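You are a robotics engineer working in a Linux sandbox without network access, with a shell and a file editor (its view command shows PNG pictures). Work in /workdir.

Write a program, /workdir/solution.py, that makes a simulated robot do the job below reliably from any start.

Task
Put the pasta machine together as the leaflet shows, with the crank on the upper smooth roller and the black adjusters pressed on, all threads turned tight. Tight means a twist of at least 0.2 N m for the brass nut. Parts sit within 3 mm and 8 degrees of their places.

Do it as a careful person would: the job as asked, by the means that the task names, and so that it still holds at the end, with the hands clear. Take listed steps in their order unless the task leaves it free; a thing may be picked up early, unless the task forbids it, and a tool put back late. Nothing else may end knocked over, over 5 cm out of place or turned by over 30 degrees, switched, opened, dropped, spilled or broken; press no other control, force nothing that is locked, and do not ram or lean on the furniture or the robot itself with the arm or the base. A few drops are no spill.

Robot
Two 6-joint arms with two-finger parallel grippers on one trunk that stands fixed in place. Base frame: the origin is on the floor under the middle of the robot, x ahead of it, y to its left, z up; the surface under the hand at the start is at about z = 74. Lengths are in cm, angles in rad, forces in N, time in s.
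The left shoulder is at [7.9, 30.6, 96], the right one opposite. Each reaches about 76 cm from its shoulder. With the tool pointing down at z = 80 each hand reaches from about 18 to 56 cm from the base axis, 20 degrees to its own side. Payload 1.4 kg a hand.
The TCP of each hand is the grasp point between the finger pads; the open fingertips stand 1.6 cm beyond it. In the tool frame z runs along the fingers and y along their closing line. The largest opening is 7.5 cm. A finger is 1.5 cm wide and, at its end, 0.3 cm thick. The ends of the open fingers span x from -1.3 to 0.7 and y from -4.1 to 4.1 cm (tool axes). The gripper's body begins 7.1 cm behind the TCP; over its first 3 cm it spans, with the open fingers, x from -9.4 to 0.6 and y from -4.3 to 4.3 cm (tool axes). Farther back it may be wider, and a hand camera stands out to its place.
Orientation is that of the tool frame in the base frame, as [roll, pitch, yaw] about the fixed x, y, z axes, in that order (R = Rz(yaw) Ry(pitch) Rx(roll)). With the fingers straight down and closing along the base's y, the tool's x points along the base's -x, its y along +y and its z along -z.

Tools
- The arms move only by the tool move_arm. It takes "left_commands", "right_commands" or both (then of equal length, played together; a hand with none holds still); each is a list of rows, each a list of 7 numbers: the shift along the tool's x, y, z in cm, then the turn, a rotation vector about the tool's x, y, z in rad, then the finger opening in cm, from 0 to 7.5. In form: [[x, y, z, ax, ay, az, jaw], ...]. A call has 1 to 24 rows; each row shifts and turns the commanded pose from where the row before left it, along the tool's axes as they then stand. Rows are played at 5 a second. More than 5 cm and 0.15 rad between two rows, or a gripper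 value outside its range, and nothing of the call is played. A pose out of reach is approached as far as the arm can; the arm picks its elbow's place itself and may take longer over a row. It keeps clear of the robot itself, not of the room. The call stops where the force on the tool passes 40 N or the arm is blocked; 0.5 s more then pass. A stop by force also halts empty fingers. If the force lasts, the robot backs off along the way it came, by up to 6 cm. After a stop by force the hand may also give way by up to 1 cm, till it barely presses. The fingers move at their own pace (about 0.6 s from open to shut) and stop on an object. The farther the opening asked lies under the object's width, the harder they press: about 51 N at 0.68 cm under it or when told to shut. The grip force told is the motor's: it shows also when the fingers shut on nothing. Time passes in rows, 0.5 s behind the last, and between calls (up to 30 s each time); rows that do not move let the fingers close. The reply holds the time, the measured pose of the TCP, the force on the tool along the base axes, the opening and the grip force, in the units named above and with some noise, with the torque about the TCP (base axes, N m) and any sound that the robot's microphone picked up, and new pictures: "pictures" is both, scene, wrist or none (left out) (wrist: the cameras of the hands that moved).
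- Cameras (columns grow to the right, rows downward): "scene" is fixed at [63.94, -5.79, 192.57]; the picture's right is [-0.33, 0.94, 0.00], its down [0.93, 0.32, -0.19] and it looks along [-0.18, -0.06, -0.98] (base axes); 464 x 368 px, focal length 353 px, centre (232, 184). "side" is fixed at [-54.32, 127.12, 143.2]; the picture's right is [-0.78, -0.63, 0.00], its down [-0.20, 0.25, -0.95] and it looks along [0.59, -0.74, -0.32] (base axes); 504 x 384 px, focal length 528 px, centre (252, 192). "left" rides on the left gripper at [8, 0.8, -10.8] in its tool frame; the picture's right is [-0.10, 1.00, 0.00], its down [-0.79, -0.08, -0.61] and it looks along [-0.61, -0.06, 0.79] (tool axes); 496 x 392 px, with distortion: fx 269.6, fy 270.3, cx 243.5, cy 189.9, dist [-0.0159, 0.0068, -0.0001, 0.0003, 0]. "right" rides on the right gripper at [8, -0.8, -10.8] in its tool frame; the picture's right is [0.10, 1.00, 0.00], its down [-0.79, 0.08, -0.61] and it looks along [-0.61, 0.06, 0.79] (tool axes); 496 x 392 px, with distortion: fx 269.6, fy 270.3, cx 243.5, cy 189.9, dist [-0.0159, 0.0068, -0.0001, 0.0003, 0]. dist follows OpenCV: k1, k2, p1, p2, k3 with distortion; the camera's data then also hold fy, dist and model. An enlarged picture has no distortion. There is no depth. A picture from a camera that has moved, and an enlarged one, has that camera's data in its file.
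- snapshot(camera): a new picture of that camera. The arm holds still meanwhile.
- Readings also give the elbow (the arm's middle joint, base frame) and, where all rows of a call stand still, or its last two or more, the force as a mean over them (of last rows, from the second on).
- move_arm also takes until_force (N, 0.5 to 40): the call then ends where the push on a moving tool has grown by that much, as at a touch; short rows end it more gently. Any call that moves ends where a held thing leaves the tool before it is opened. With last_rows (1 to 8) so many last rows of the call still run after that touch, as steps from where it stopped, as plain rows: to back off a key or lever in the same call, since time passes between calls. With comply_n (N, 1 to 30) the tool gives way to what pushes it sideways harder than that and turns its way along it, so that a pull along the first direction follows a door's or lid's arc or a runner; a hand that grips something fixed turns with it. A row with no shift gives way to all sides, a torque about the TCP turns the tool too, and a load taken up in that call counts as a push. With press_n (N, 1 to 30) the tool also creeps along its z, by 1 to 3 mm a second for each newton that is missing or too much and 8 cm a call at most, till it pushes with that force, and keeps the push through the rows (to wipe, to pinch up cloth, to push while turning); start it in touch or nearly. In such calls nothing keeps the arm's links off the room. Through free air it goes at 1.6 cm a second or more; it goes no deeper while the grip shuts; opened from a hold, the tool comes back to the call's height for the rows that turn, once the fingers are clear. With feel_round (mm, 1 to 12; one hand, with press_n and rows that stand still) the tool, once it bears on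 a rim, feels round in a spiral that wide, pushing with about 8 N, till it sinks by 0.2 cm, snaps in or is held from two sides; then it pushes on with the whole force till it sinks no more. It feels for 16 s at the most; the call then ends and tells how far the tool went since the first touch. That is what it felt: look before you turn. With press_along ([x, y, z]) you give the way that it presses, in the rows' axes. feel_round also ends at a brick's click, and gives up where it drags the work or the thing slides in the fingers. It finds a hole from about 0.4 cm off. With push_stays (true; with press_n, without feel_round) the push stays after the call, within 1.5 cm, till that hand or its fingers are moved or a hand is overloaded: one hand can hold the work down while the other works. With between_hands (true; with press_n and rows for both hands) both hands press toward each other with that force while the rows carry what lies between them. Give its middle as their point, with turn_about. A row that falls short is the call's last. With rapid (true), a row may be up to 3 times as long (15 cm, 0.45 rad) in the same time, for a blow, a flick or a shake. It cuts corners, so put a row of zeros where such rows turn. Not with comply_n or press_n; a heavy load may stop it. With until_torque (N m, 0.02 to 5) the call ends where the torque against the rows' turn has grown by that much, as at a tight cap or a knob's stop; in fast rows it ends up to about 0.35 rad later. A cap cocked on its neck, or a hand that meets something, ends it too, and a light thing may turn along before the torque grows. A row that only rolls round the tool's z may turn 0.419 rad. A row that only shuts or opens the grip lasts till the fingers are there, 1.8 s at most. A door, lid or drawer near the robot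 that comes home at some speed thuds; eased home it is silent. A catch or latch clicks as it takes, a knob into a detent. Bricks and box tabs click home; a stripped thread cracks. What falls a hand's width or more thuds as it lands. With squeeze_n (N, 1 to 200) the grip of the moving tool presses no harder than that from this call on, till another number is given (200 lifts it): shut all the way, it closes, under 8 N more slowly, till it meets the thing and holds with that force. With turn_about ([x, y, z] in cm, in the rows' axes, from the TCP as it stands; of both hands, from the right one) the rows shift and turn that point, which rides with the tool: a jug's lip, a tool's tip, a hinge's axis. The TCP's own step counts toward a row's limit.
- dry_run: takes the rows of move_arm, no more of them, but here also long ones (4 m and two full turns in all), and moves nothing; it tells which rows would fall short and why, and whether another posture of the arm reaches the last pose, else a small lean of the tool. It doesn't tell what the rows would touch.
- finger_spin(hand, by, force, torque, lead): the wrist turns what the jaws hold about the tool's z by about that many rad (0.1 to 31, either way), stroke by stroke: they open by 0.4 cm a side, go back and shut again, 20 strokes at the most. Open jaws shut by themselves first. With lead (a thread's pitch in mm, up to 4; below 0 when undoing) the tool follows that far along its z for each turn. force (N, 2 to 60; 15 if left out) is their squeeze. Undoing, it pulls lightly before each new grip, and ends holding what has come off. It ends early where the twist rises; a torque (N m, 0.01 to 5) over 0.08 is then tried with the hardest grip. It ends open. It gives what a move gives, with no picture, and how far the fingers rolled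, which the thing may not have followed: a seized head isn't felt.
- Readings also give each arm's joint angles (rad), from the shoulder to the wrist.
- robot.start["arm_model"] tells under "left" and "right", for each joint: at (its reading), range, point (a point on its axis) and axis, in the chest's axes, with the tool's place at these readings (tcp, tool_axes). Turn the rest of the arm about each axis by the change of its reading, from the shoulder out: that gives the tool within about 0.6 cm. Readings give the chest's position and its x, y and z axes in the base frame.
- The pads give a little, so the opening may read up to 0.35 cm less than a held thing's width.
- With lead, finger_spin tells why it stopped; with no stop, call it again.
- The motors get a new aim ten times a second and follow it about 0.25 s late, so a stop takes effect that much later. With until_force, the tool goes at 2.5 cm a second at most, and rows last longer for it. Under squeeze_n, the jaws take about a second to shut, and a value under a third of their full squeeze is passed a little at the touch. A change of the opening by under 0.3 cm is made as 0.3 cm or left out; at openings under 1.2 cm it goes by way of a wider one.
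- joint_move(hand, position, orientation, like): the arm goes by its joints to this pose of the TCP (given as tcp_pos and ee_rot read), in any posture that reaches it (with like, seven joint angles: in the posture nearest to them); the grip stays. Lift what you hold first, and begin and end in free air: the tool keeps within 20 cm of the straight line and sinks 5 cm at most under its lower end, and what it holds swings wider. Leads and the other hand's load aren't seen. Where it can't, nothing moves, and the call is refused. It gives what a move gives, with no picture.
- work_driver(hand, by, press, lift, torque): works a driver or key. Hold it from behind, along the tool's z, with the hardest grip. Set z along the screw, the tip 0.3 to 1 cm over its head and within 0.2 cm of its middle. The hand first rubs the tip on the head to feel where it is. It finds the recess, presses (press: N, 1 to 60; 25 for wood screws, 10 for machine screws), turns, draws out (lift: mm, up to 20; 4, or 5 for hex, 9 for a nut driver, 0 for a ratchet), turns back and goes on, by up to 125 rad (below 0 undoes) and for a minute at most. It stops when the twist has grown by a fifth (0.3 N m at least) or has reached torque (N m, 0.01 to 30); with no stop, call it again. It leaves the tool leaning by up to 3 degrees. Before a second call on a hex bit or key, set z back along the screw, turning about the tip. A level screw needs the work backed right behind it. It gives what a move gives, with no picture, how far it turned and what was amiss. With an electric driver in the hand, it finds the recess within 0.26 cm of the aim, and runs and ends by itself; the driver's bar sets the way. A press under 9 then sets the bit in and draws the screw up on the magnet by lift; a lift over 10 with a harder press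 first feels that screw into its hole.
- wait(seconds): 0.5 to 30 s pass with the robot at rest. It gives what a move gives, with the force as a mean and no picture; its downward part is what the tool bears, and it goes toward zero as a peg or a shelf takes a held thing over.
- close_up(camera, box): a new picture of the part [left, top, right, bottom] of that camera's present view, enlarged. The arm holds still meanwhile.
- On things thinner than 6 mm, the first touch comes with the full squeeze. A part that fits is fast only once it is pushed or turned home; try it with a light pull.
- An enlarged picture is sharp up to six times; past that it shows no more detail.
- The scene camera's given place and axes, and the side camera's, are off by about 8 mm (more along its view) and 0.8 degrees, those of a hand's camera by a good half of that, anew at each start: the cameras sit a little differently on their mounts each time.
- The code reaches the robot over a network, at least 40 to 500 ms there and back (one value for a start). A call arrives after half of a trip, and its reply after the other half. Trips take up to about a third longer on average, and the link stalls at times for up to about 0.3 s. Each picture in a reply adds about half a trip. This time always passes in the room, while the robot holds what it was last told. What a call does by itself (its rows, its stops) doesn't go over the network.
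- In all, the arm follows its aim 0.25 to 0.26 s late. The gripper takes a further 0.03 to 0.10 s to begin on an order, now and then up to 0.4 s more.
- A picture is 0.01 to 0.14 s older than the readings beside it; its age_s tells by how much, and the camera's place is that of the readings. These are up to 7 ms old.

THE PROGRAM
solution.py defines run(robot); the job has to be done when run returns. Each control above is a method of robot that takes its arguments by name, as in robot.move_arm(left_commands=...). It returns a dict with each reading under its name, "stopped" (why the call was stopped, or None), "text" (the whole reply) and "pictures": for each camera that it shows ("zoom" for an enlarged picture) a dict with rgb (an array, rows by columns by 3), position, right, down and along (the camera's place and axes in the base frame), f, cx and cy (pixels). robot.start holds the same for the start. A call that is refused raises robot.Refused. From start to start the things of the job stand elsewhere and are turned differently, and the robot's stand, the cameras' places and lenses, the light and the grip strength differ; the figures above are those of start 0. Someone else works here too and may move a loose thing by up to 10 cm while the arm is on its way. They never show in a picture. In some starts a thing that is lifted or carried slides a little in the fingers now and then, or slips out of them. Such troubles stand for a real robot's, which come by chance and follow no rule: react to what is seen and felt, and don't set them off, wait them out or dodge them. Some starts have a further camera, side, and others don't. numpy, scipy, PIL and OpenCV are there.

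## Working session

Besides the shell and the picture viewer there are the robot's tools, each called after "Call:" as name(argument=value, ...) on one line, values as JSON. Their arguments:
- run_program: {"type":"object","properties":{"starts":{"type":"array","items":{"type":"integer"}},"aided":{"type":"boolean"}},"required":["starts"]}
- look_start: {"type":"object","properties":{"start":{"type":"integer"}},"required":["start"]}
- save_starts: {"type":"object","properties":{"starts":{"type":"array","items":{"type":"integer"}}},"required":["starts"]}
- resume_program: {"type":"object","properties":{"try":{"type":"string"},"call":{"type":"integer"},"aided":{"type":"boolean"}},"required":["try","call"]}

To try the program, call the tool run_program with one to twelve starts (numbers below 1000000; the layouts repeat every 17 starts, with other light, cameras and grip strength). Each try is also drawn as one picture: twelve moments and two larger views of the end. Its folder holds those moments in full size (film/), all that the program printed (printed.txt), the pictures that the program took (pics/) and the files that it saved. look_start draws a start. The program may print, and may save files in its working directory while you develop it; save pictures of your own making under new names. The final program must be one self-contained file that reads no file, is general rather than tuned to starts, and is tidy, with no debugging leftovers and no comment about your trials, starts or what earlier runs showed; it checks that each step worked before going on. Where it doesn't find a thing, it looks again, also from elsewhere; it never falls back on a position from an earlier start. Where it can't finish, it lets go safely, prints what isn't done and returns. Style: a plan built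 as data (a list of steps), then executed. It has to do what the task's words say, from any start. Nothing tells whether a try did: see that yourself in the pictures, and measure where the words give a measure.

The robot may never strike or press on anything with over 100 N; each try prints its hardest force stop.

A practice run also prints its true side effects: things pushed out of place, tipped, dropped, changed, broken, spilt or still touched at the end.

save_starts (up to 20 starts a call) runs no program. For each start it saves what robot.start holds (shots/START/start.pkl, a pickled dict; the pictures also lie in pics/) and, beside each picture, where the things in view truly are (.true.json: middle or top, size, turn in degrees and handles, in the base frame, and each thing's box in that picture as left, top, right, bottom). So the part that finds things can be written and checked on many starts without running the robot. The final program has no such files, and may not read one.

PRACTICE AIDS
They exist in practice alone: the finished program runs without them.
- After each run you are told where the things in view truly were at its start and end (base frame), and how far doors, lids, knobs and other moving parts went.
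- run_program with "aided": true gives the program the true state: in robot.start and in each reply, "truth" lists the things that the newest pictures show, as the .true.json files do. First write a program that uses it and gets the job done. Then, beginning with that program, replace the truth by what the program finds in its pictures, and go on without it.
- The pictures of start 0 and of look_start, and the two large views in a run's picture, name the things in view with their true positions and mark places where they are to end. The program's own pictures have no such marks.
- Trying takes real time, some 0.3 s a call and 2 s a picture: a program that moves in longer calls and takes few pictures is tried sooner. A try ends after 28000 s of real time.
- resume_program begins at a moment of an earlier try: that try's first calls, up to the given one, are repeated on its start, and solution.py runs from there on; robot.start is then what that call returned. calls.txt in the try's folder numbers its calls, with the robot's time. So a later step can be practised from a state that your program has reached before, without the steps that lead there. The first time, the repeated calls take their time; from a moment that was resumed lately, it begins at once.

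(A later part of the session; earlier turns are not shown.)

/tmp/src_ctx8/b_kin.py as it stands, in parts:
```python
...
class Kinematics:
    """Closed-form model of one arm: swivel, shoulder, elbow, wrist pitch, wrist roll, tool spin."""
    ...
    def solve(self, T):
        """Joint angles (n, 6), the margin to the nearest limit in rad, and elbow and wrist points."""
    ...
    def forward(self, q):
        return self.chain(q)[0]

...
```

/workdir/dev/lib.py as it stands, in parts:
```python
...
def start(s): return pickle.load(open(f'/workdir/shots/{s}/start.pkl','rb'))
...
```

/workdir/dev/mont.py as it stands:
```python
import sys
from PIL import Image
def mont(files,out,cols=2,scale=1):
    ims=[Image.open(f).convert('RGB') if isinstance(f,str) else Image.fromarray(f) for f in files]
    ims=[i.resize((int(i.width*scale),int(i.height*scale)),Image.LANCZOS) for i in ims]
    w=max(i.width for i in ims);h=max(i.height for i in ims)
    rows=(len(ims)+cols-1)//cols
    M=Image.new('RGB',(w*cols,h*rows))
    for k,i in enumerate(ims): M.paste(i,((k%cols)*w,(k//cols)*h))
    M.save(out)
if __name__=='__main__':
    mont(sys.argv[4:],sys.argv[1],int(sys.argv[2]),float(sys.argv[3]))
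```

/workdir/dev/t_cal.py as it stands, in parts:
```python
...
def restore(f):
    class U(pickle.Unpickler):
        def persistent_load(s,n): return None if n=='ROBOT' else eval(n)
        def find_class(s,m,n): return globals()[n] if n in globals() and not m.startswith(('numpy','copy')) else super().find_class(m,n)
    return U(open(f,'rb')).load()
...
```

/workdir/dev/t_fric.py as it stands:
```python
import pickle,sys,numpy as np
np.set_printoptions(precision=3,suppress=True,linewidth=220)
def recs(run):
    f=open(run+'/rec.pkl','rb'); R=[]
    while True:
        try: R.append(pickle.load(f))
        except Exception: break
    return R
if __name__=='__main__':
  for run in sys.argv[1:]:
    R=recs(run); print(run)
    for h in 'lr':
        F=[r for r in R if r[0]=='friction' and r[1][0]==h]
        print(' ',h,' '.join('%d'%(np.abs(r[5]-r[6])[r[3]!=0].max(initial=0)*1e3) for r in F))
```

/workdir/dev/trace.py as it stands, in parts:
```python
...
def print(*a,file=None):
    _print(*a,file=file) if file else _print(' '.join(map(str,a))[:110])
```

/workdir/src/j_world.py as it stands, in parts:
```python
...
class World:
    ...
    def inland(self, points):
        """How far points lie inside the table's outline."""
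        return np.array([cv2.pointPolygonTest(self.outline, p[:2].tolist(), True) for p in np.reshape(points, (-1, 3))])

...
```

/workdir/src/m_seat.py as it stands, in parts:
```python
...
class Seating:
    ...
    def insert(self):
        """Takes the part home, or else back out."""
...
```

View /tmp/m.png

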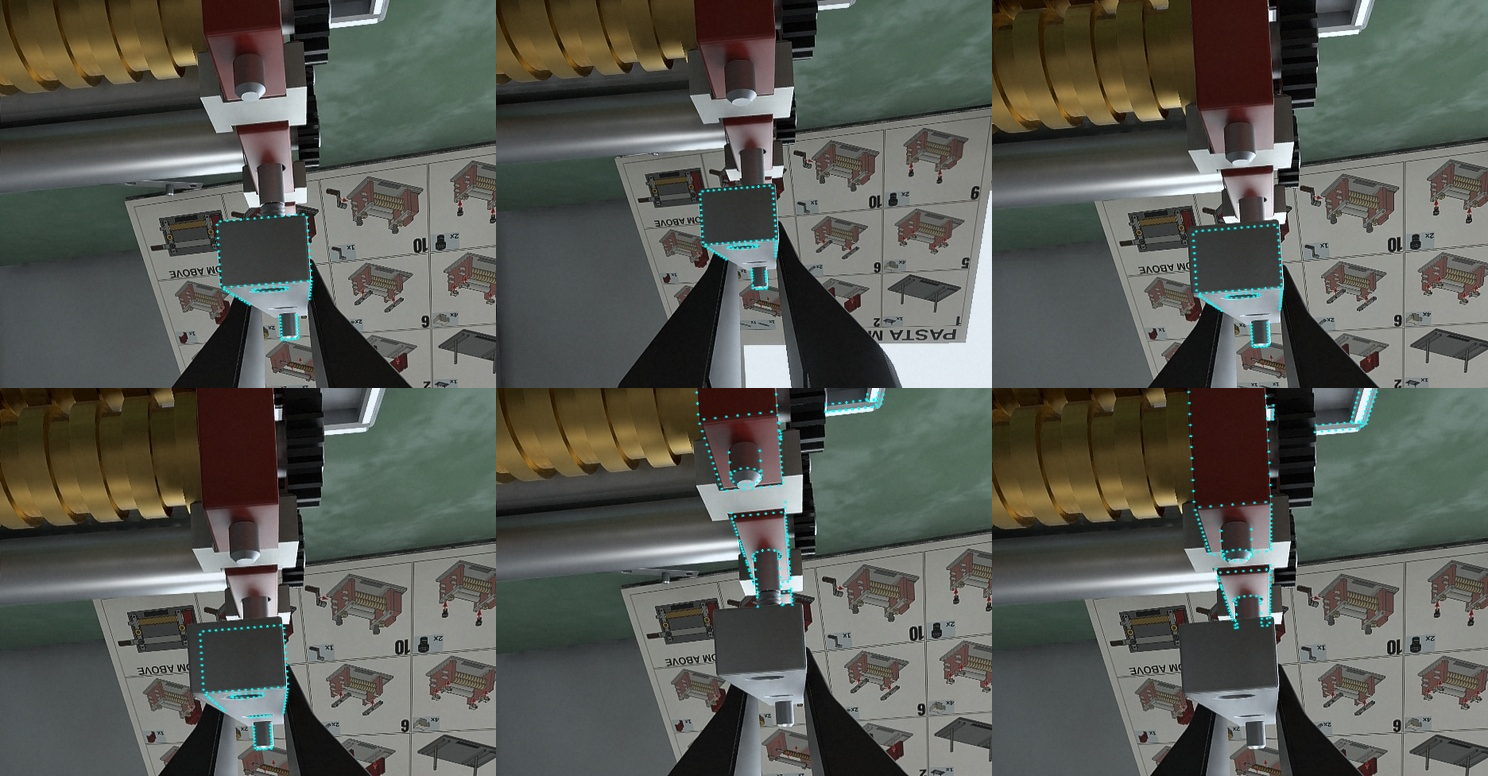

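```bash
cd /workdir; bash dev/lg.sh 043_start60 262 296 | cut -c1-200; echo; bash dev/lg.sh 043_start62 360 378 | cut -c1-200; cat dev/lg.sh
```

```text
c262 held side frame support .94 seen 365 [-.01 .01 -.01] [.03 .11 .02] width 5.68
c264 put side frame [-.28 -.09 -.25]
c270 rivals [((.55), (.32), (.04), 1), ((.28), (.08), (.05), 1)]
c270 thing side frame score .71 [-.21 -.53 -.35] turn 1.3 [58.52 -39.62 74.68]
c270 pick right side frame off .71 1.3 room -.08 margin .52
c277 held side frame support .81 seen 361 [-.17 .04 .2] [.4 .31 .37] width 5.68
c280 held side frame support .86 seen 365 [.02 -.01 -.02] [-.15 .14 .06] width 5.68
c282 put side frame [-.34 -.03 -.07]
c285 TEXT ['the right forearm leant on something, up to 5 N'] None
c286 TEXT ['the right forearm leant on something, up to 9 N'] None
c287 rivals [((.76), (.96), (.14), 0)]
c287 thing side frame score .68 [-.54 .29 .01] turn 1.5 [56.69 -37.27 79.43]
c287 pick right side frame off .67 1.5 room 2.95 margin 1.04
c293 held side frame support .81 seen 239 [-.19 .08 .7] [-.24 .26 .08] width 1.39
c295 sight right support .68 seen 232 strain .9 [-.03 .02 0.] [.04 .07 .08]
c295 sight right support .74 seen 239 strain 1.4 [-.16 -.32 .09] [.15 -.12 .67]
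c295 held side frame support .83 seen 262 [-.06 .01 .09] [.03 -.14 .01] width 1.39
c295 approach room [.22 2.95] [1.02 .84] [-.45 .05 13.83] [.83 .77 .65]
c296 move 12.7 [0. 0. 0.] .0 -> [.13 .03 13.06] [.31 .04 .02] [.4, .3, -2.8]

c364 rivals [((.71), (.58), .0, 0), ((.72), (.78), .0, 0)]
c364 thing ribbed roller score .86 [-.32 -.38 1.41] turn 1.8 [32.99 27.11 77.5]
c364 pick right ribbed roller off 1.50 1.8 room 1.00 margin .52
c366 rivals [((.71), (.6), .0, 0), ((.6), (.59), .0, 0)]
c366 thing ribbed roller score .85 [.25 -.11 .15] turn .4 [33.24 27. 77.65]
c366 pick right ribbed roller off .31 .4 room 1.32 margin .67
c370 TEXT ['stopped in row 9 (right hand): the arm was blocked; the commanded pose is now the measured one'] None
c370 stopped right stopped in row 9 (right hand): the arm was blocked; the commanded pose is now the measured one
c371 held ribbed roller support .94 seen 151 [.01 -.07 .2] [.13 -.61 -.3] width 2.54
c375 held ribbed roller support .91 seen 152 [-.01 0. 0.] [-.04 -.11 -.02] width 2.54
c377 put ribbed roller [-.12 -.01 -.04]
#!/bin/bash
# lg.sh dir from to [grep -v pattern]
awk -v a=$2 -v b=$3 '{n=substr($1,2)+0; if ($1 !~ /^c[0-9]/ || (n>=a && n<=b)) print}' /workdir/runs/$1/log.txt | grep -Ev "${4:- survey |CHECKPOINT}" | sed -E 's/ p[0-9]+ t[0-9]+//; s/np.float64//g; s/  +/ /g; s/\[ /[/g; s/ \]/]/g; s/(^|[^0-9])0\.([0-9])/\1.\2/g' | cut -c1-200
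```

```bash
cd /workdir; cat src/f_find.py; sed -n '/^def align/,$p' src/e_view.py
```

```text
# ---------------------------------------------------------------- finding things by paint and edges

def stitch(whole, tiles):
    """One large picture from enlarged tiles, each brought to the brightness of the whole."""
    zoom = tiles[0]["f"] / whole["f"]
    size = tuple(int(n * zoom) for n in whole["rgb"].shape[1::-1])
    cx, cy = whole["cx"] * zoom, whole["cy"] * zoom
    grow = np.array([[zoom, 0, (zoom - 1) / 2], [0, zoom, (zoom - 1) / 2]])
    coarse = cv2.warpAffine(whole["rgb"], grow, size, flags=cv2.INTER_CUBIC)
    out = coarse.copy()
    for tile in tiles:
        place = np.array([[1, 0, cx - tile["cx"]], [0, 1, cy - tile["cy"]]])
        under = cv2.warpAffine(coarse, place, tile["rgb"].shape[1::-1], flags=cv2.WARP_INVERSE_MAP)
        gain = np.median((under[::4, ::4] + 1.0) / (tile["rgb"][::4, ::4] + 1.0), axis=(0, 1))
        cv2.warpAffine(np.clip(tile["rgb"] * gain, 0, 255).astype(np.uint8), place, size, out, cv2.INTER_LINEAR, cv2.BORDER_TRANSPARENT)
    return dict(tiles[0], rgb=out, cx=cx, cy=cy)


def add_paints(view, level, white=0.5):
    """Gives the view one map for each paint, judged against the colour that the table has near each pixel."""
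    shrink = max(2.0, view.size[0] / 200)
    small = np.log(cv2.resize(view.rgb, None, fx=1 / shrink, fy=1 / shrink, interpolation=cv2.INTER_AREA).astype(np.float32) + 4)
    hue = small[..., ::2] - small[..., 1:2]
    green = hue[(hue.max(2) < -0.03) & (hue.sum(2) < -0.18) & (small[..., 1] > 3.2)]
    typical = np.median(green, 0) if len(green) > 50 else np.array([-0.2, -0.16])
    weight = cv2.erode((np.linalg.norm(hue - typical, axis=2) < 0.11).astype(np.float32), np.ones((3, 3)))
    sigma = min(40.0, 4.5 * view.scale(view.on_level(view.size / 2, level)) / shrink)
    for _ in range(2):
        overall = (small * weight[..., None]).sum((0, 1)) / max(weight.sum(), 1)
        field = cv2.GaussianBlur((small - overall) * weight[..., None], (0, 0), sigma)
        field = overall + field / (cv2.GaussianBlur(weight, (0, 0), sigma)[..., None] + 1e-3)
        rest = small - field
        weight = ((np.linalg.norm(rest[..., ::2] - rest[..., 1:2], axis=2) < 0.1) & (np.abs(rest[..., 1]) < 0.3)).astype(np.float32)
    r, g, b = (np.log(cv2.GaussianBlur(view.rgb[..., k].astype(np.float32), (0, 0), 1.0) + 4)
               - cv2.resize(np.ascontiguousarray(field[..., k], np.float32), tuple(view.size)) for k in range(3))
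    light, red, blue = (r + g + b) / 3, r - g, b - g
    rise = lambda x, low, high: np.clip((x - low) / (high - low), 0, 1)
    near = lambda x, y, radius: rise(np.hypot(red - x, blue - y), 1.5 * radius, 0.7 * radius)
    neutral, glare = near(0.2, 0.16, 0.13), rise(view.rgb.min(2).astype(np.float32), 235, 250)
    view.paints = np.zeros((7, *light.shape), np.uint8)
    view.paints[TABLE] = 255 * near(0, 0, 0.1)
    view.paints[STEEL] = 255 * np.maximum(neutral * rise(light, -0.25, 0.15), glare)
    view.paints[WHITE] = 255 * np.maximum(neutral * rise(light, white - 0.15, white + 0.15), glare)
    view.paints[BLACK] = 255 * near(0.2, 0.18, 0.16) * rise(light, 0.05, -0.3)
    brass = rise(red, 0.1, 0.2) * rise(red, 0.7, 0.55) * rise(blue, -0.05, -0.2)
    dazzling = rise(view.rgb[..., 1].astype(np.float32), 215, 235) * rise(cv2.blur(brass, (2 * round(sigma * shrink / 4) + 1,) * 2), 0.03, 0.07)
    view.paints[BRASS] = 255 * np.maximum(brass, dazzling)
    view.paints[RED] = 255 * rise(red, 0.55, 0.72)
    view.paints[WOOD] = 255 * near(0.42, 0.04, 0.14)
    return view


def paint_match(view, shape, T, shifts=((0, 0),), blockers=None):
    """Share of the shape's spots that show their paint, for each pixel shift."""
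    points, paints = apply(T, shape.spots), shape.paints
    weights = 1 / np.sqrt(np.bincount(paints)[paints])
    whole = weights.sum()
    if blockers is not None:
        shown = ~blockers.hidden(view.T[:3, 3], points) & view.inside(view.project(points), 0)
        points, paints, weights = points[shown], paints[shown], weights[shown]
    x, y = np.moveaxis(np.clip(np.round(view.project(points)[:, None] + shifts), 0, view.size - 1).astype(int), 2, 0)
    return weights @ view.paints[paints[:, None], y, x] / 255 / max(weights.sum(), 0.5 * whole)


class Sighting:
    """A pose at which a picture seems to show a thing of some kind."""

    def __init__(self, kind, T, cov, score, paint=1.0):
        self.kind, self.T, self.cov, self.score, self.paint = kind, T, cov, score, paint
        self.centre = apply(T, kind.shape.centre)


def reversed_pose(T, centre):
    return nudge(T, np.array([0, 0, 0, 0, 0, math.pi]), centre)


def locate(view, shape, T, cov, centre, others, widely=True):
    """The best fit of one shape among others that may hide it, given a prior round T."""
    hiding, bodies = [Body(s, P, matched=False) for s, P in others], []
    for start in [T] + (scatter(view, shape, T, cov, centre, others) if widely else []):
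        body = Body(shape, Unknown(T, cov, centre))
        body.where.T = start
        fit([(view, None)], [body] + hiding, (9, 6, 4, 3, 2) if start is T else (5, 4, 3, 2))
        bodies.append(body)
    return max(bodies, key=lambda body: body.support - 0.003 * body.where.strain)


def judge(view, kind, T, cov, others, widely=False):
    """Fits one thing into a view, starting at T, and rates how well edges and paint agree."""
    shape = kind.shape
    middle = apply(T, shape.centre)
    part = view.crop(middle, 1.4 * shape.radius + 1.5 + 1.5 * widely, max(14.0 + 12 * widely, 90 / shape.radius))
    near = [(s, P) for s, P in others if np.linalg.norm(apply(P, s.centre) - middle) < s.radius + shape.radius + 12]
    body = locate(part, shape, T, cov, middle, near, widely)
    paint = paint_match(part, shape, body.T, blockers=Solids(near))[0]
    shown = body.seen / max(1, len(part.visible(shape, body.T, Solids([(shape, body.T)]))))
    score = body.support * min(1.0, 0.2 + 0.35 * widely + paint) * min(1.0, 0.5 + shown) - 0.002 * body.where.strain
    return Sighting(kind, body.T, body.where.cov, score, paint)


def sweep(view, kind, rests, middle, level, reach):
    """The likeliest poses round a point over all headings and ways of resting, best first."""
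    shape = kind.shape
    part = view.crop(middle, shape.radius * 1.2 + reach, max(3.0, min(12.0, 40 / shape.radius)))
    scale, found = part.scale(middle), []
    blur = 3 if shape.radius * scale > 30 else 2
    for number, rest in rests:
        count = max(1, round(rest.turns * min(10.0, shape.radius * scale / (1.4 * blur))))
        for yaw in np.arange(count) * rest.turns / count:
            T = turn(EZ, yaw) @ rest.T
            centre = apply(T, shape.centre) + (0, 0, level)
            T = moved(T, part.on_level(part.project(middle), centre[2]) - centre + (0, 0, level))
            edges = shape.contour(apply(inv(T), part.T[:3, 3]))
            edges = edges[np.linspace(0, len(edges) - 1, 90).astype(int)]
            shifts, score = part.slide(*part.normals(apply(T, edges[:, :3]), edges[:, 3:] @ T[:3, :3].T), int(reach * scale) + blur, blur)
            score = score * (0.2 + paint_match(part, shape, T, shifts))
            k = score.argmax()
            step = part.on_level(part.project(middle) + shifts[k], centre[2]) - part.on_level(part.project(middle), centre[2])
            found.append((score[k], number, yaw, moved(T, step)))
    found.sort(key=lambda item: -item[0])
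    kept = []
    for item in found:
        if all(item[1] != other[1] or abs(wrap(item[2] - other[2])) > 0.4 for other in kept) and item[0] > 0.75 * found[0][0]:
            kept.append(item)
    return [(score, number, T) for score, number, _, T in kept]


def erase(view, placed):
    """Takes the paints of known things out of a view, so that nothing else is made of them."""
    for shape, T in placed:
        covered = cv2.dilate(view.mask([(shape, T)]).astype(np.uint8), np.ones((3, 3))) > 0
        for paint in {*shape.paints, *([WHITE] if STEEL in shape.paints else [])}:
            view.paints[paint][covered] = 0


def search(view, kind, level, others, wanted, allowed, on_table, every_rest=False):
    """Up to `wanted` sightings of a kind among the pixels that `allowed` marks."""
    shape, view = kind.shape, copy.copy(view)
    view.paints = view.paints.copy()
    shrink = max(1.0, view.scale(view.on_level(view.size / 2, level)) / 5)
    small = lambda image: cv2.resize(image, None, fx=1 / shrink, fy=1 / shrink, interpolation=cv2.INTER_AREA)
    grown = lambda mask: cv2.dilate(small(mask.astype(np.uint8) * 255), np.ones((3, 3))) > 0
    paint = small(view.paints[shape.paints[0]]) / 255 * small(allowed.astype(np.uint8))
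    paint[grown(view.mask((s, T) for s, T in others if s.paints[0] != WOOD))] = 0
    rests = list(enumerate(kind.rests if every_rest else kind.rests[:1]))
    found = []
    for _ in range(2 * wanted + 14):
        density = cv2.GaussianBlur(paint, (0, 0), 4 * kind.girth)
        y, x = np.unravel_index(density.argmax(), density.shape)
        if density[y, x] < 0.22 or sum(s.score > 0.7 for s in found) >= wanted:
            break
        middle = view.on_level((np.array([x, y]) + 0.5) * shrink, level + apply(kind.rests[0].T, shape.centre)[2])
        around = others + [(shape, s.T) for s in found if s.score > 0.6]
        guesses = [g for g in sweep(view, kind, rests, middle, level, max(1.2, 0.85 * shape.radius))[:2 + len(rests)] if g[0] > 0.3]
        tries = [judge(view, kind, T, kind.rests[n].spread(T, 1.5), around) for _, n, T in guesses]
        for sighting, (rough, _, _) in zip(tries, guesses):
            sighting.score = max(sighting.score, min(0.55, 0.7 * rough) * (sighting.paint > 0.4))
        best = max(tries, key=lambda s: s.score, default=None)
        if best is not None and kind.rest_of(best.T).turns > 4:
            back = reversed_pose(best.T, best.centre)
            best = max(best, judge(view, kind, back, kind.rest_of(back).spread(back, 1.0), around), key=lambda s: s.score)
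        cv2.circle(paint, (int(x), int(y)), round(5 * max(1.5, 0.4 * shape.radius)), 0, -1)
        if best is not None and best.score > 0.4 and on_table(best.centre) and view.marks(allowed, apply(best.T, shape.spots)).mean() > 0.3:
            found.append(best)
            if best.score > 0.6:
                paint[grown(view.mask([(shape, best.T)]))] = 0
            if best.score > 0.68:
                erase(view, [(shape, best.T)])
    kept = []
    for sighting in sorted(found, key=lambda s: -s.score):
        taken = Solids([(s, T) for s, T in others if s.paints[0] != WOOD] + [(shape, s.T) for s in kept])
        if np.mean(taken.distance(apply(sighting.T, shape.spots)) < 0) < 0.3:
            kept.append(sighting)
    return kept[:wanted]
def align(view, camera, marks, hiding):
    """Moves a camera till known bodies lie on its picture; gives how well they do, and on how many points."""
    def outcome(T, reaches):
        view.T = camera.T = T
        fit([(view, camera)], marks + hiding, reaches)
        seen = sum(b.seen for b in marks)
        support = sum(b.support * b.seen for b in marks) / max(seen, 1)
        return support - 0.002 * camera.strain, support, seen, camera.T, camera.cov

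    cov = camera.cov
    best = outcome(camera.prior, (7, 5, 4, 3, 2))
    if best[0] < 0.82:
        view.T = camera.T = camera.prior
        others = [outcome(T, (6, 4, 3, 3, 2)) for T in camera_starts(view, cov, marks, hiding)]
        best = max(others + [(best[0] + 0.015, *best[1:])], key=lambda item: item[0])
    _, support, seen, camera.T, camera.cov = best
    view.T = camera.T
    return support, seen
```

```bash
cd /workdir; cat > /tmp/q.py <<'E'
import sys; sys.path.insert(0,'/workdir/dev')
from lib import *
from t_fric import recs
R=recs('/workdir/runs/043_start60'); kin=Kinematics(start(0),'right')
i=[i for i,r in enumerate(R) if r[0]=='sight' and abs(r[-1]-0.74)<0.005 and r[1] and r[1][0]=='right']
print(i)
for r in R[i[0]-24:i[0]]:
    if r[0]=='friction':
        T=kin.forward(r[2]); print(r[1],r[2].round(2),'tcp',T[:3,3].round(1),'z',T[:3,2].round(2),'elbow,wrist',kin.solve(T)[2][0].round().tolist(),r[9])
E
python3 /tmp/q.py; grep -n -i -E "lean|side effect" runs/043_start60/*.txt | cut -c1-200; ls runs/043_start60 runs/043_start60/film; sed -n 283,288p runs/043_start60/calls.txt
```

```text
[190, 335, 402, 403, 444, 445]
right [-0.31  1.22  0.68  1.22  1.51  1.82] tcp [ 58.6 -41.3  79.1] z [ 0.04  0.05 -1.  ] elbow,wrist [[31.0, -38.0, 105.0], [55.0, -46.0, 103.0], [56.0, -46.0, 95.0]] 6
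right [-0.3   1.22  0.74  1.14  1.52  1.83] tcp [ 58.9 -40.9  77.6] z [ 0.05  0.04 -1.  ] elbow,wrist [[32.0, -38.0, 105.0], [55.0, -45.0, 101.0], [56.0, -45.0, 94.0]] 5
right [-0.46  1.09  0.99  0.97  0.73 -1.45] tcp [ 56.1 -44.2  79.7] z [ 0.38  0.64 -0.66] elbow,wrist [[29.0, -41.0, 108.0], [51.0, -52.0, 101.0], [51.0, -52.0, 94.0]] 30
right [-0.45  1.13  0.99  0.91  0.71 -1.43] tcp [ 56.7 -43.8  78. ] z [ 0.4   0.65 -0.65] elbow,wrist [[29.0, -41.0, 107.0], [51.0, -52.0, 100.0], [52.0, -52.0, 92.0]] 5
right [-0.45  1.13  1.01  0.89  0.71 -1.42] tcp [ 56.7 -43.6  77.9] z [ 0.4   0.65 -0.65] elbow,wrist [[29.0, -41.0, 107.0], [51.0, -52.0, 99.0], [52.0, -52.0, 92.0]] 1
right [-0.41  1.14  1.03  0.81  0.72 -1.37] tcp [ 57.5 -42.   76.5] z [ 0.39  0.65 -0.65] elbow,wrist [[30.0, -40.0, 107.0], [51.0, -50.0, 98.0], [52.0, -50.0, 91.0]] 5
right [-0.42  1.14  1.03  0.82  0.72 -1.38] tcp [ 57.4 -42.3  76.5] z [ 0.4   0.65 -0.65] elbow,wrist [[30.0, -41.0, 107.0], [51.0, -50.0, 98.0], [52.0, -51.0, 91.0]] 1
right [-0.42  1.1   0.98  0.91  0.71 -1.38] tcp [ 57.8 -42.4  80. ] z [ 0.4   0.65 -0.65] elbow,wrist [[29.0, -40.0, 108.0], [52.0, -50.0, 101.0], [53.0, -51.0, 94.0]] 6
right [-0.49  1.01  1.19  0.85  0.72  1.67] tcp [ 56.9 -39.7  85.6] z [ 0.41  0.64 -0.66] elbow,wrist [[27.0, -41.0, 110.0], [48.0, -52.0, 101.0], [49.0, -53.0, 93.0]] 31
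right [-0.49  1.04  1.22  0.8   0.72  1.67] tcp [ 56.7 -39.4  83.5] z [ 0.4   0.64 -0.66] elbow,wrist [[28.0, -42.0, 109.0], [48.0, -52.0, 99.0], [49.0, -52.0, 91.0]] 5
right [-0.11  0.63  1.55  0.45  1.74  0.39] tcp [ 55.  -36.6  85.1] z [ 0.46 -0.22 -0.86] elbow,wrist [[24.0, -32.0, 117.0], [47.0, -34.0, 108.0], [51.0, -35.0, 102.0]] 20
right [-0.11  0.65  1.59  0.34  1.75  0.37] tcp [ 55.9 -36.8  84.2] z [ 0.5  -0.23 -0.83] elbow,wrist [[24.0, -32.0, 117.0], [47.0, -34.0, 107.0], [51.0, -35.0, 100.0]] 4
right [-0.11  0.66  1.58  0.35  1.75  0.37] tcp [ 55.7 -37.   83.8] z [ 0.5  -0.24 -0.84] elbow,wrist [[24.0, -32.0, 117.0], [47.0, -35.0, 106.0], [51.0, -35.0, 100.0]] 1
right [-0.13  0.72  1.55  0.31  1.73  0.36] tcp [ 56.9 -37.7  82.1] z [ 0.5  -0.23 -0.83] elbow,wrist [[25.0, -32.0, 116.0], [48.0, -35.0, 105.0], [52.0, -36.0, 98.0]] 5
right [-0.12  0.67  1.48  0.4   1.74  0.36] tcp [ 57.4 -37.6  85.7] z [ 0.52 -0.23 -0.82] elbow,wrist [[24.0, -32.0, 117.0], [48.0, -35.0, 108.0], [52.0, -36.0, 102.0]] 6
right [0.59 0.18 1.71 0.71 1.81 0.49] tcp [41.1 -8.7 97.5] z [ 0.55  0.09 -0.83] elbow,wrist [[12.0, -26.0, 122.0], [32.0, -12.0, 120.0], [36.0, -10.0, 114.0]] 14
runs/043_start60/log.txt:173:c285 p83 t607 TEXT ['the right forearm leant on something, up to 5 N'] None
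runs/043_start60/log.txt:174:c286 p83 t613 TEXT ['the right forearm leant on something, up to 9 N'] None
runs/043_start60:
calls.txt
film
film.png
log.txt
ov
pics
printed.txt
rec.pkl
solution.py
state_106.pkl
state_14.pkl
state_149.pkl
state_194.pkl
state_309.pkl
state_327.pkl
state_350.pkl
state_367.pkl
state_386.pkl
state_406.pkl
state_457.pkl
state_46.pkl
state_475.pkl
view_137.pkl
view_14.pkl
view_219.pkl
view_499.pkl
view_511.pkl
view_523.pkl
view_536.pkl
view_548.pkl
view_560.pkl
view_585.pkl
view_597.pkl
view_609.pkl
view_632.pkl
view_644.pkl
view_656.pkl
view_680.pkl
view_692.pkl
view_704.pkl
view_727.pkl
view_739.pkl
view_751.pkl
view_776.pkl
view_788.pkl
view_800.pkl

runs/043_start60/film:
00_0s.png
01_90s.png
02_156s.png
03_305s.png
04_560s.png
05_779s.png
06_1026s.png
07_1070s.png
08_1206s.png
09_1335s.png
10_1394s.png
11_1461s.png
283 603.8 s move_arm
284 605.2 s move_arm
285 607.4 s move_arm
286 613.0 s move_arm
287 613.2 s close_up
288 615.6 s move_arm
```

```bash
cd /workdir; ls shots | head -40 | tr '\n' ' '; cd shots; python3 ../dev/mont.py /tmp/m.png 4 1.0 $(for s in 0 3 5 9 11 12 13 14; do ls $s/pics/*scene.png; done)
```

```text
0 1 10 1001 11 12 13 14 15 16 17 18 2 3 34 35 4 5 52 54 57 6 7 8 9 
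```

View /tmp/m.png

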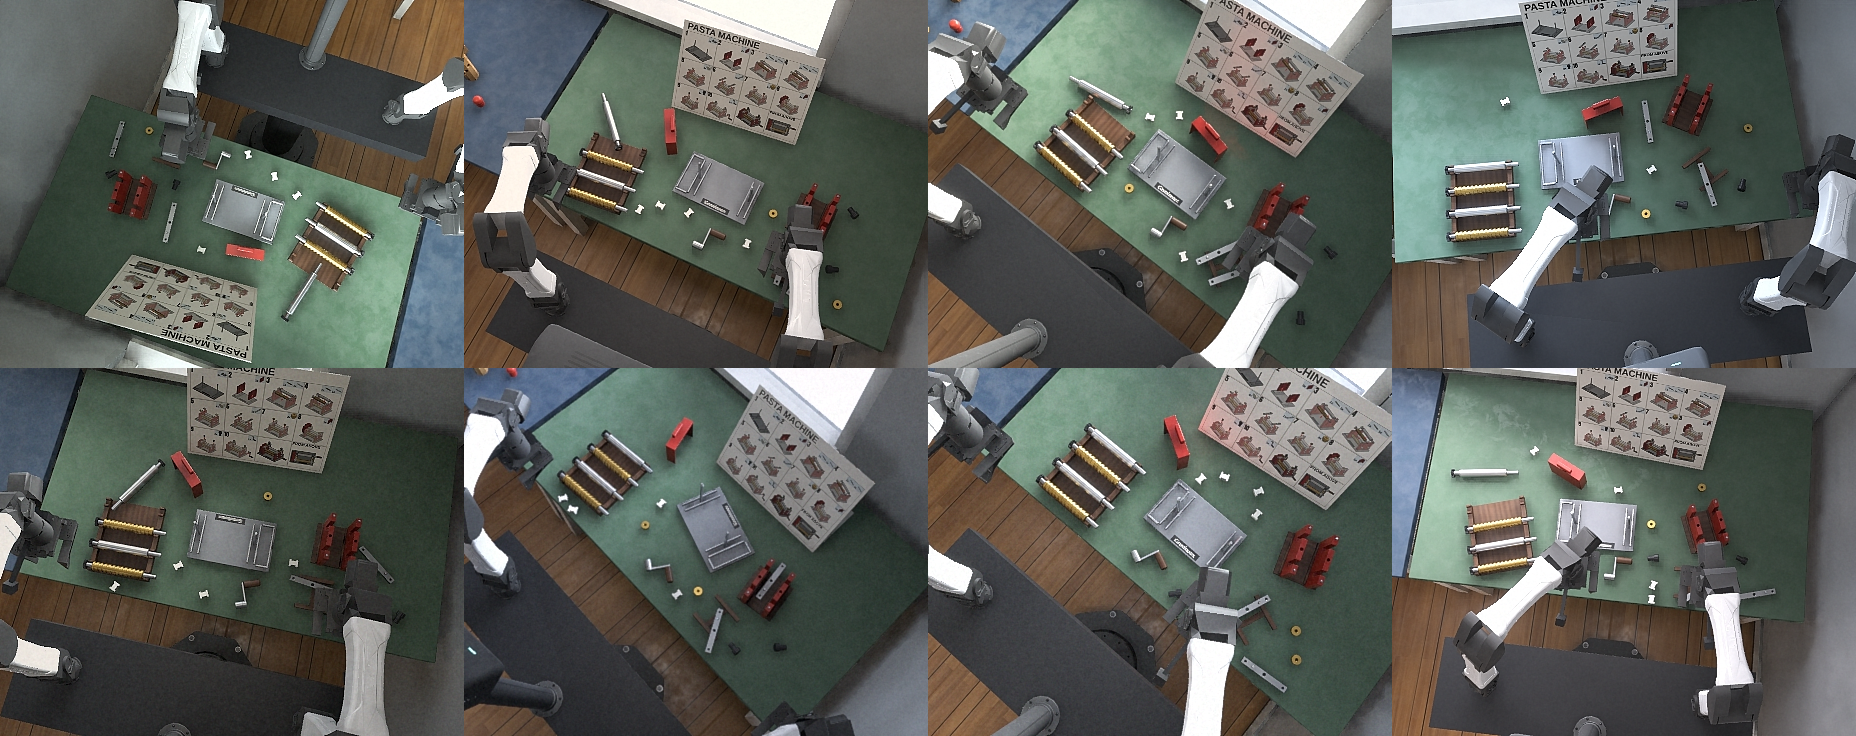

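```bash
cd /workdir/dev; sed -n 1,30p t_cal.py; cat > /tmp/q.py <<'E'
import sys,glob; sys.path.insert(0,'/workdir/dev')
from t_cal import *
for run in sorted(glob.glob('/workdir/runs/04[13]_*')+glob.glob('/workdir/runs/03[5-9]_*')):
    fs=sorted(glob.glob(run+'/state_*.pkl'),key=lambda f:int(f.split('_')[-1][:-4]))
    if not fs: continue
    try: w=restore(None,fs[0])
    except Exception as e: continue
    ys=np.arange(-75,75,.5)
    out=[]
    for x in (32,45,60):
        ins=w.inland(np.array([(x,y,0) for y in ys]))>0
        out.append((ys[ins].min(),ys[ins].max()) if ins.any() else None)
    print(run[-12:],int(run.split('start')[1])%17,np.array([o or (0,0) for o in out]).tolist())
E
python3 /tmp/q.py
```

```text
from lib import *
import lib
cv2.setNumThreads(1)
lib.record=lambda *a:None; lib.snap=lambda *a:None; lib.trace=lambda *a:None
def recs(run):
    f=open(f'../runs/{run}/rec.pkl','rb'); out=[]
    try:
        while 1: out.append(pickle.load(f))
    except EOFError: return out
def restore(f):
    class U(pickle.Unpickler):
        def persistent_load(s,n): return None if n=='ROBOT' else eval(n)
        def find_class(s,m,n): return globals()[n] if n in globals() and not m.startswith(('numpy','copy')) else super().find_class(m,n)
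    return U(open(f,'rb')).load()
def load_view(f):
    d=pickle.load(open(f,'rb')); v=View.__new__(View); v.rgb=cv2.imdecode(d['rgb'],1); v.f,v.c,v.size,v.T=d['f'],d['c'],d['size'],d['T']; v.maps={}; v.paints=None; return v
def looks(run):
    L=[l.split() for l in open(f'../runs/{run}/log.txt') if ' sight ' in l]; R=[a for a in recs(run) if a[0]=='sight']; out={}
    for l,a in zip(L,R):
        if a[1]: out[int(l[0][1:])]=a
    return out
def first_state(run): return restore(sorted(glob.glob(f'../runs/{run}/state_*.pkl'),key=lambda f:int(f.split('_')[-1][:-4]))[0])
def broad(run):
    w=first_state(run); res=[]
    for c,a in list(looks(run).items())[:12]:
        v=load_view(f'../runs/{run}/ov/{c:04d}_machine.pkl'); v.T=a[2]; arm=w.arms[a[1][0]]
        others=[(hand_shape(7.5),v.T@inv(arm.mount))]; t0=time.time()
        body=Body(BASE.shape,Unknown(np.eye(4),spread(.6,2.0),(0,0,4))); best=None
        for T in [np.eye(4)]+scatter(v,BASE.shape,np.eye(4),spread(.5,1.8),np.array([0,0,4.]),others):
            b=Body(BASE.shape,Unknown(np.eye(4),spread(.8,2.5),(0,0,4))); b.where.T=T
```

```bash
cd /workdir/dev; sed -i 's/restore(None,fs\[0\])/restore(fs[0])/' /tmp/q.py; python3 /tmp/q.py
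```

```text
/035_start20 3 [[0.0, 0.0], [-53.0, 67.5], [-53.0, 68.0]]
/038_start36 2 [[-59.5, 62.0], [-59.5, 62.0], [-59.5, 62.0]]
/038_start37 3 [[-54.5, 24.0], [-55.0, 64.5], [-50.5, 64.0]]
/038_start38 4 [[-53.0, 50.0], [-53.0, 57.5], [-53.0, 66.5]]
/038_start39 5 [[-64.0, 57.5], [-64.0, 57.5], [-64.0, 58.0]]
/038_start40 6 [[-53.0, 68.5], [-53.5, 68.5], [-53.0, 65.5]]
/038_start41 7 [[-63.5, 56.0], [-64.0, 56.0], [-64.0, 55.5]]
/039_start42 8 [[-55.5, 65.5], [-55.5, 65.5], [-53.5, 65.0]]
/039_start45 11 [[-66.0, 55.0], [-66.5, 55.5], [-66.0, 56.0]]
/039_start46 12 [[0.0, 0.0], [-49.5, 70.5], [-49.5, 70.5]]
/039_start47 13 [[0.0, 0.0], [-57.5, 61.5], [-59.0, 61.5]]
/039_start48 14 [[-58.5, 34.5], [-58.5, 60.5], [-58.5, 60.0]]
/039_start51 0 [[-69.0, 52.0], [-69.5, 52.0], [-69.5, 52.0]]
/041_start52 1 [[-37.5, 70.0], [-46.5, 70.0], [-50.0, 70.0]]
/041_start53 2 [[-56.0, 61.0], [-56.5, 57.5], [-56.5, 53.5]]
/041_start54 3 [[0.0, 0.0], [-51.0, 71.0], [-51.0, 71.0]]
/041_start55 4 [[-55.0, 65.5], [-55.0, 66.0], [-55.0, 66.0]]
/041_start56 5 [[-63.5, 55.5], [-64.0, 55.5], [-64.0, 55.0]]
/041_start57 6 [[-56.0, 64.0], [-56.0, 64.0], [-56.5, 64.0]]
/043_start58 7 [[-65.0, 55.0], [-65.0, 55.0], [-64.5, 55.0]]
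/043_start59 8 [[-50.0, 66.5], [-54.0, 64.5], [-54.0, 62.5]]
/043_start60 9 [[-55.0, 67.0], [-55.0, 67.5], [-55.0, 67.5]]
/043_start61 10 [[-53.5, 66.5], [-53.5, 67.0], [-53.5, 67.0]]
/043_start62 11 [[-63.0, 56.5], [-64.0, 56.5], [-63.5, 57.0]]
/043_start63 12 [[-49.5, 57.0], [-49.5, 71.5], [-49.5, 71.5]]
```

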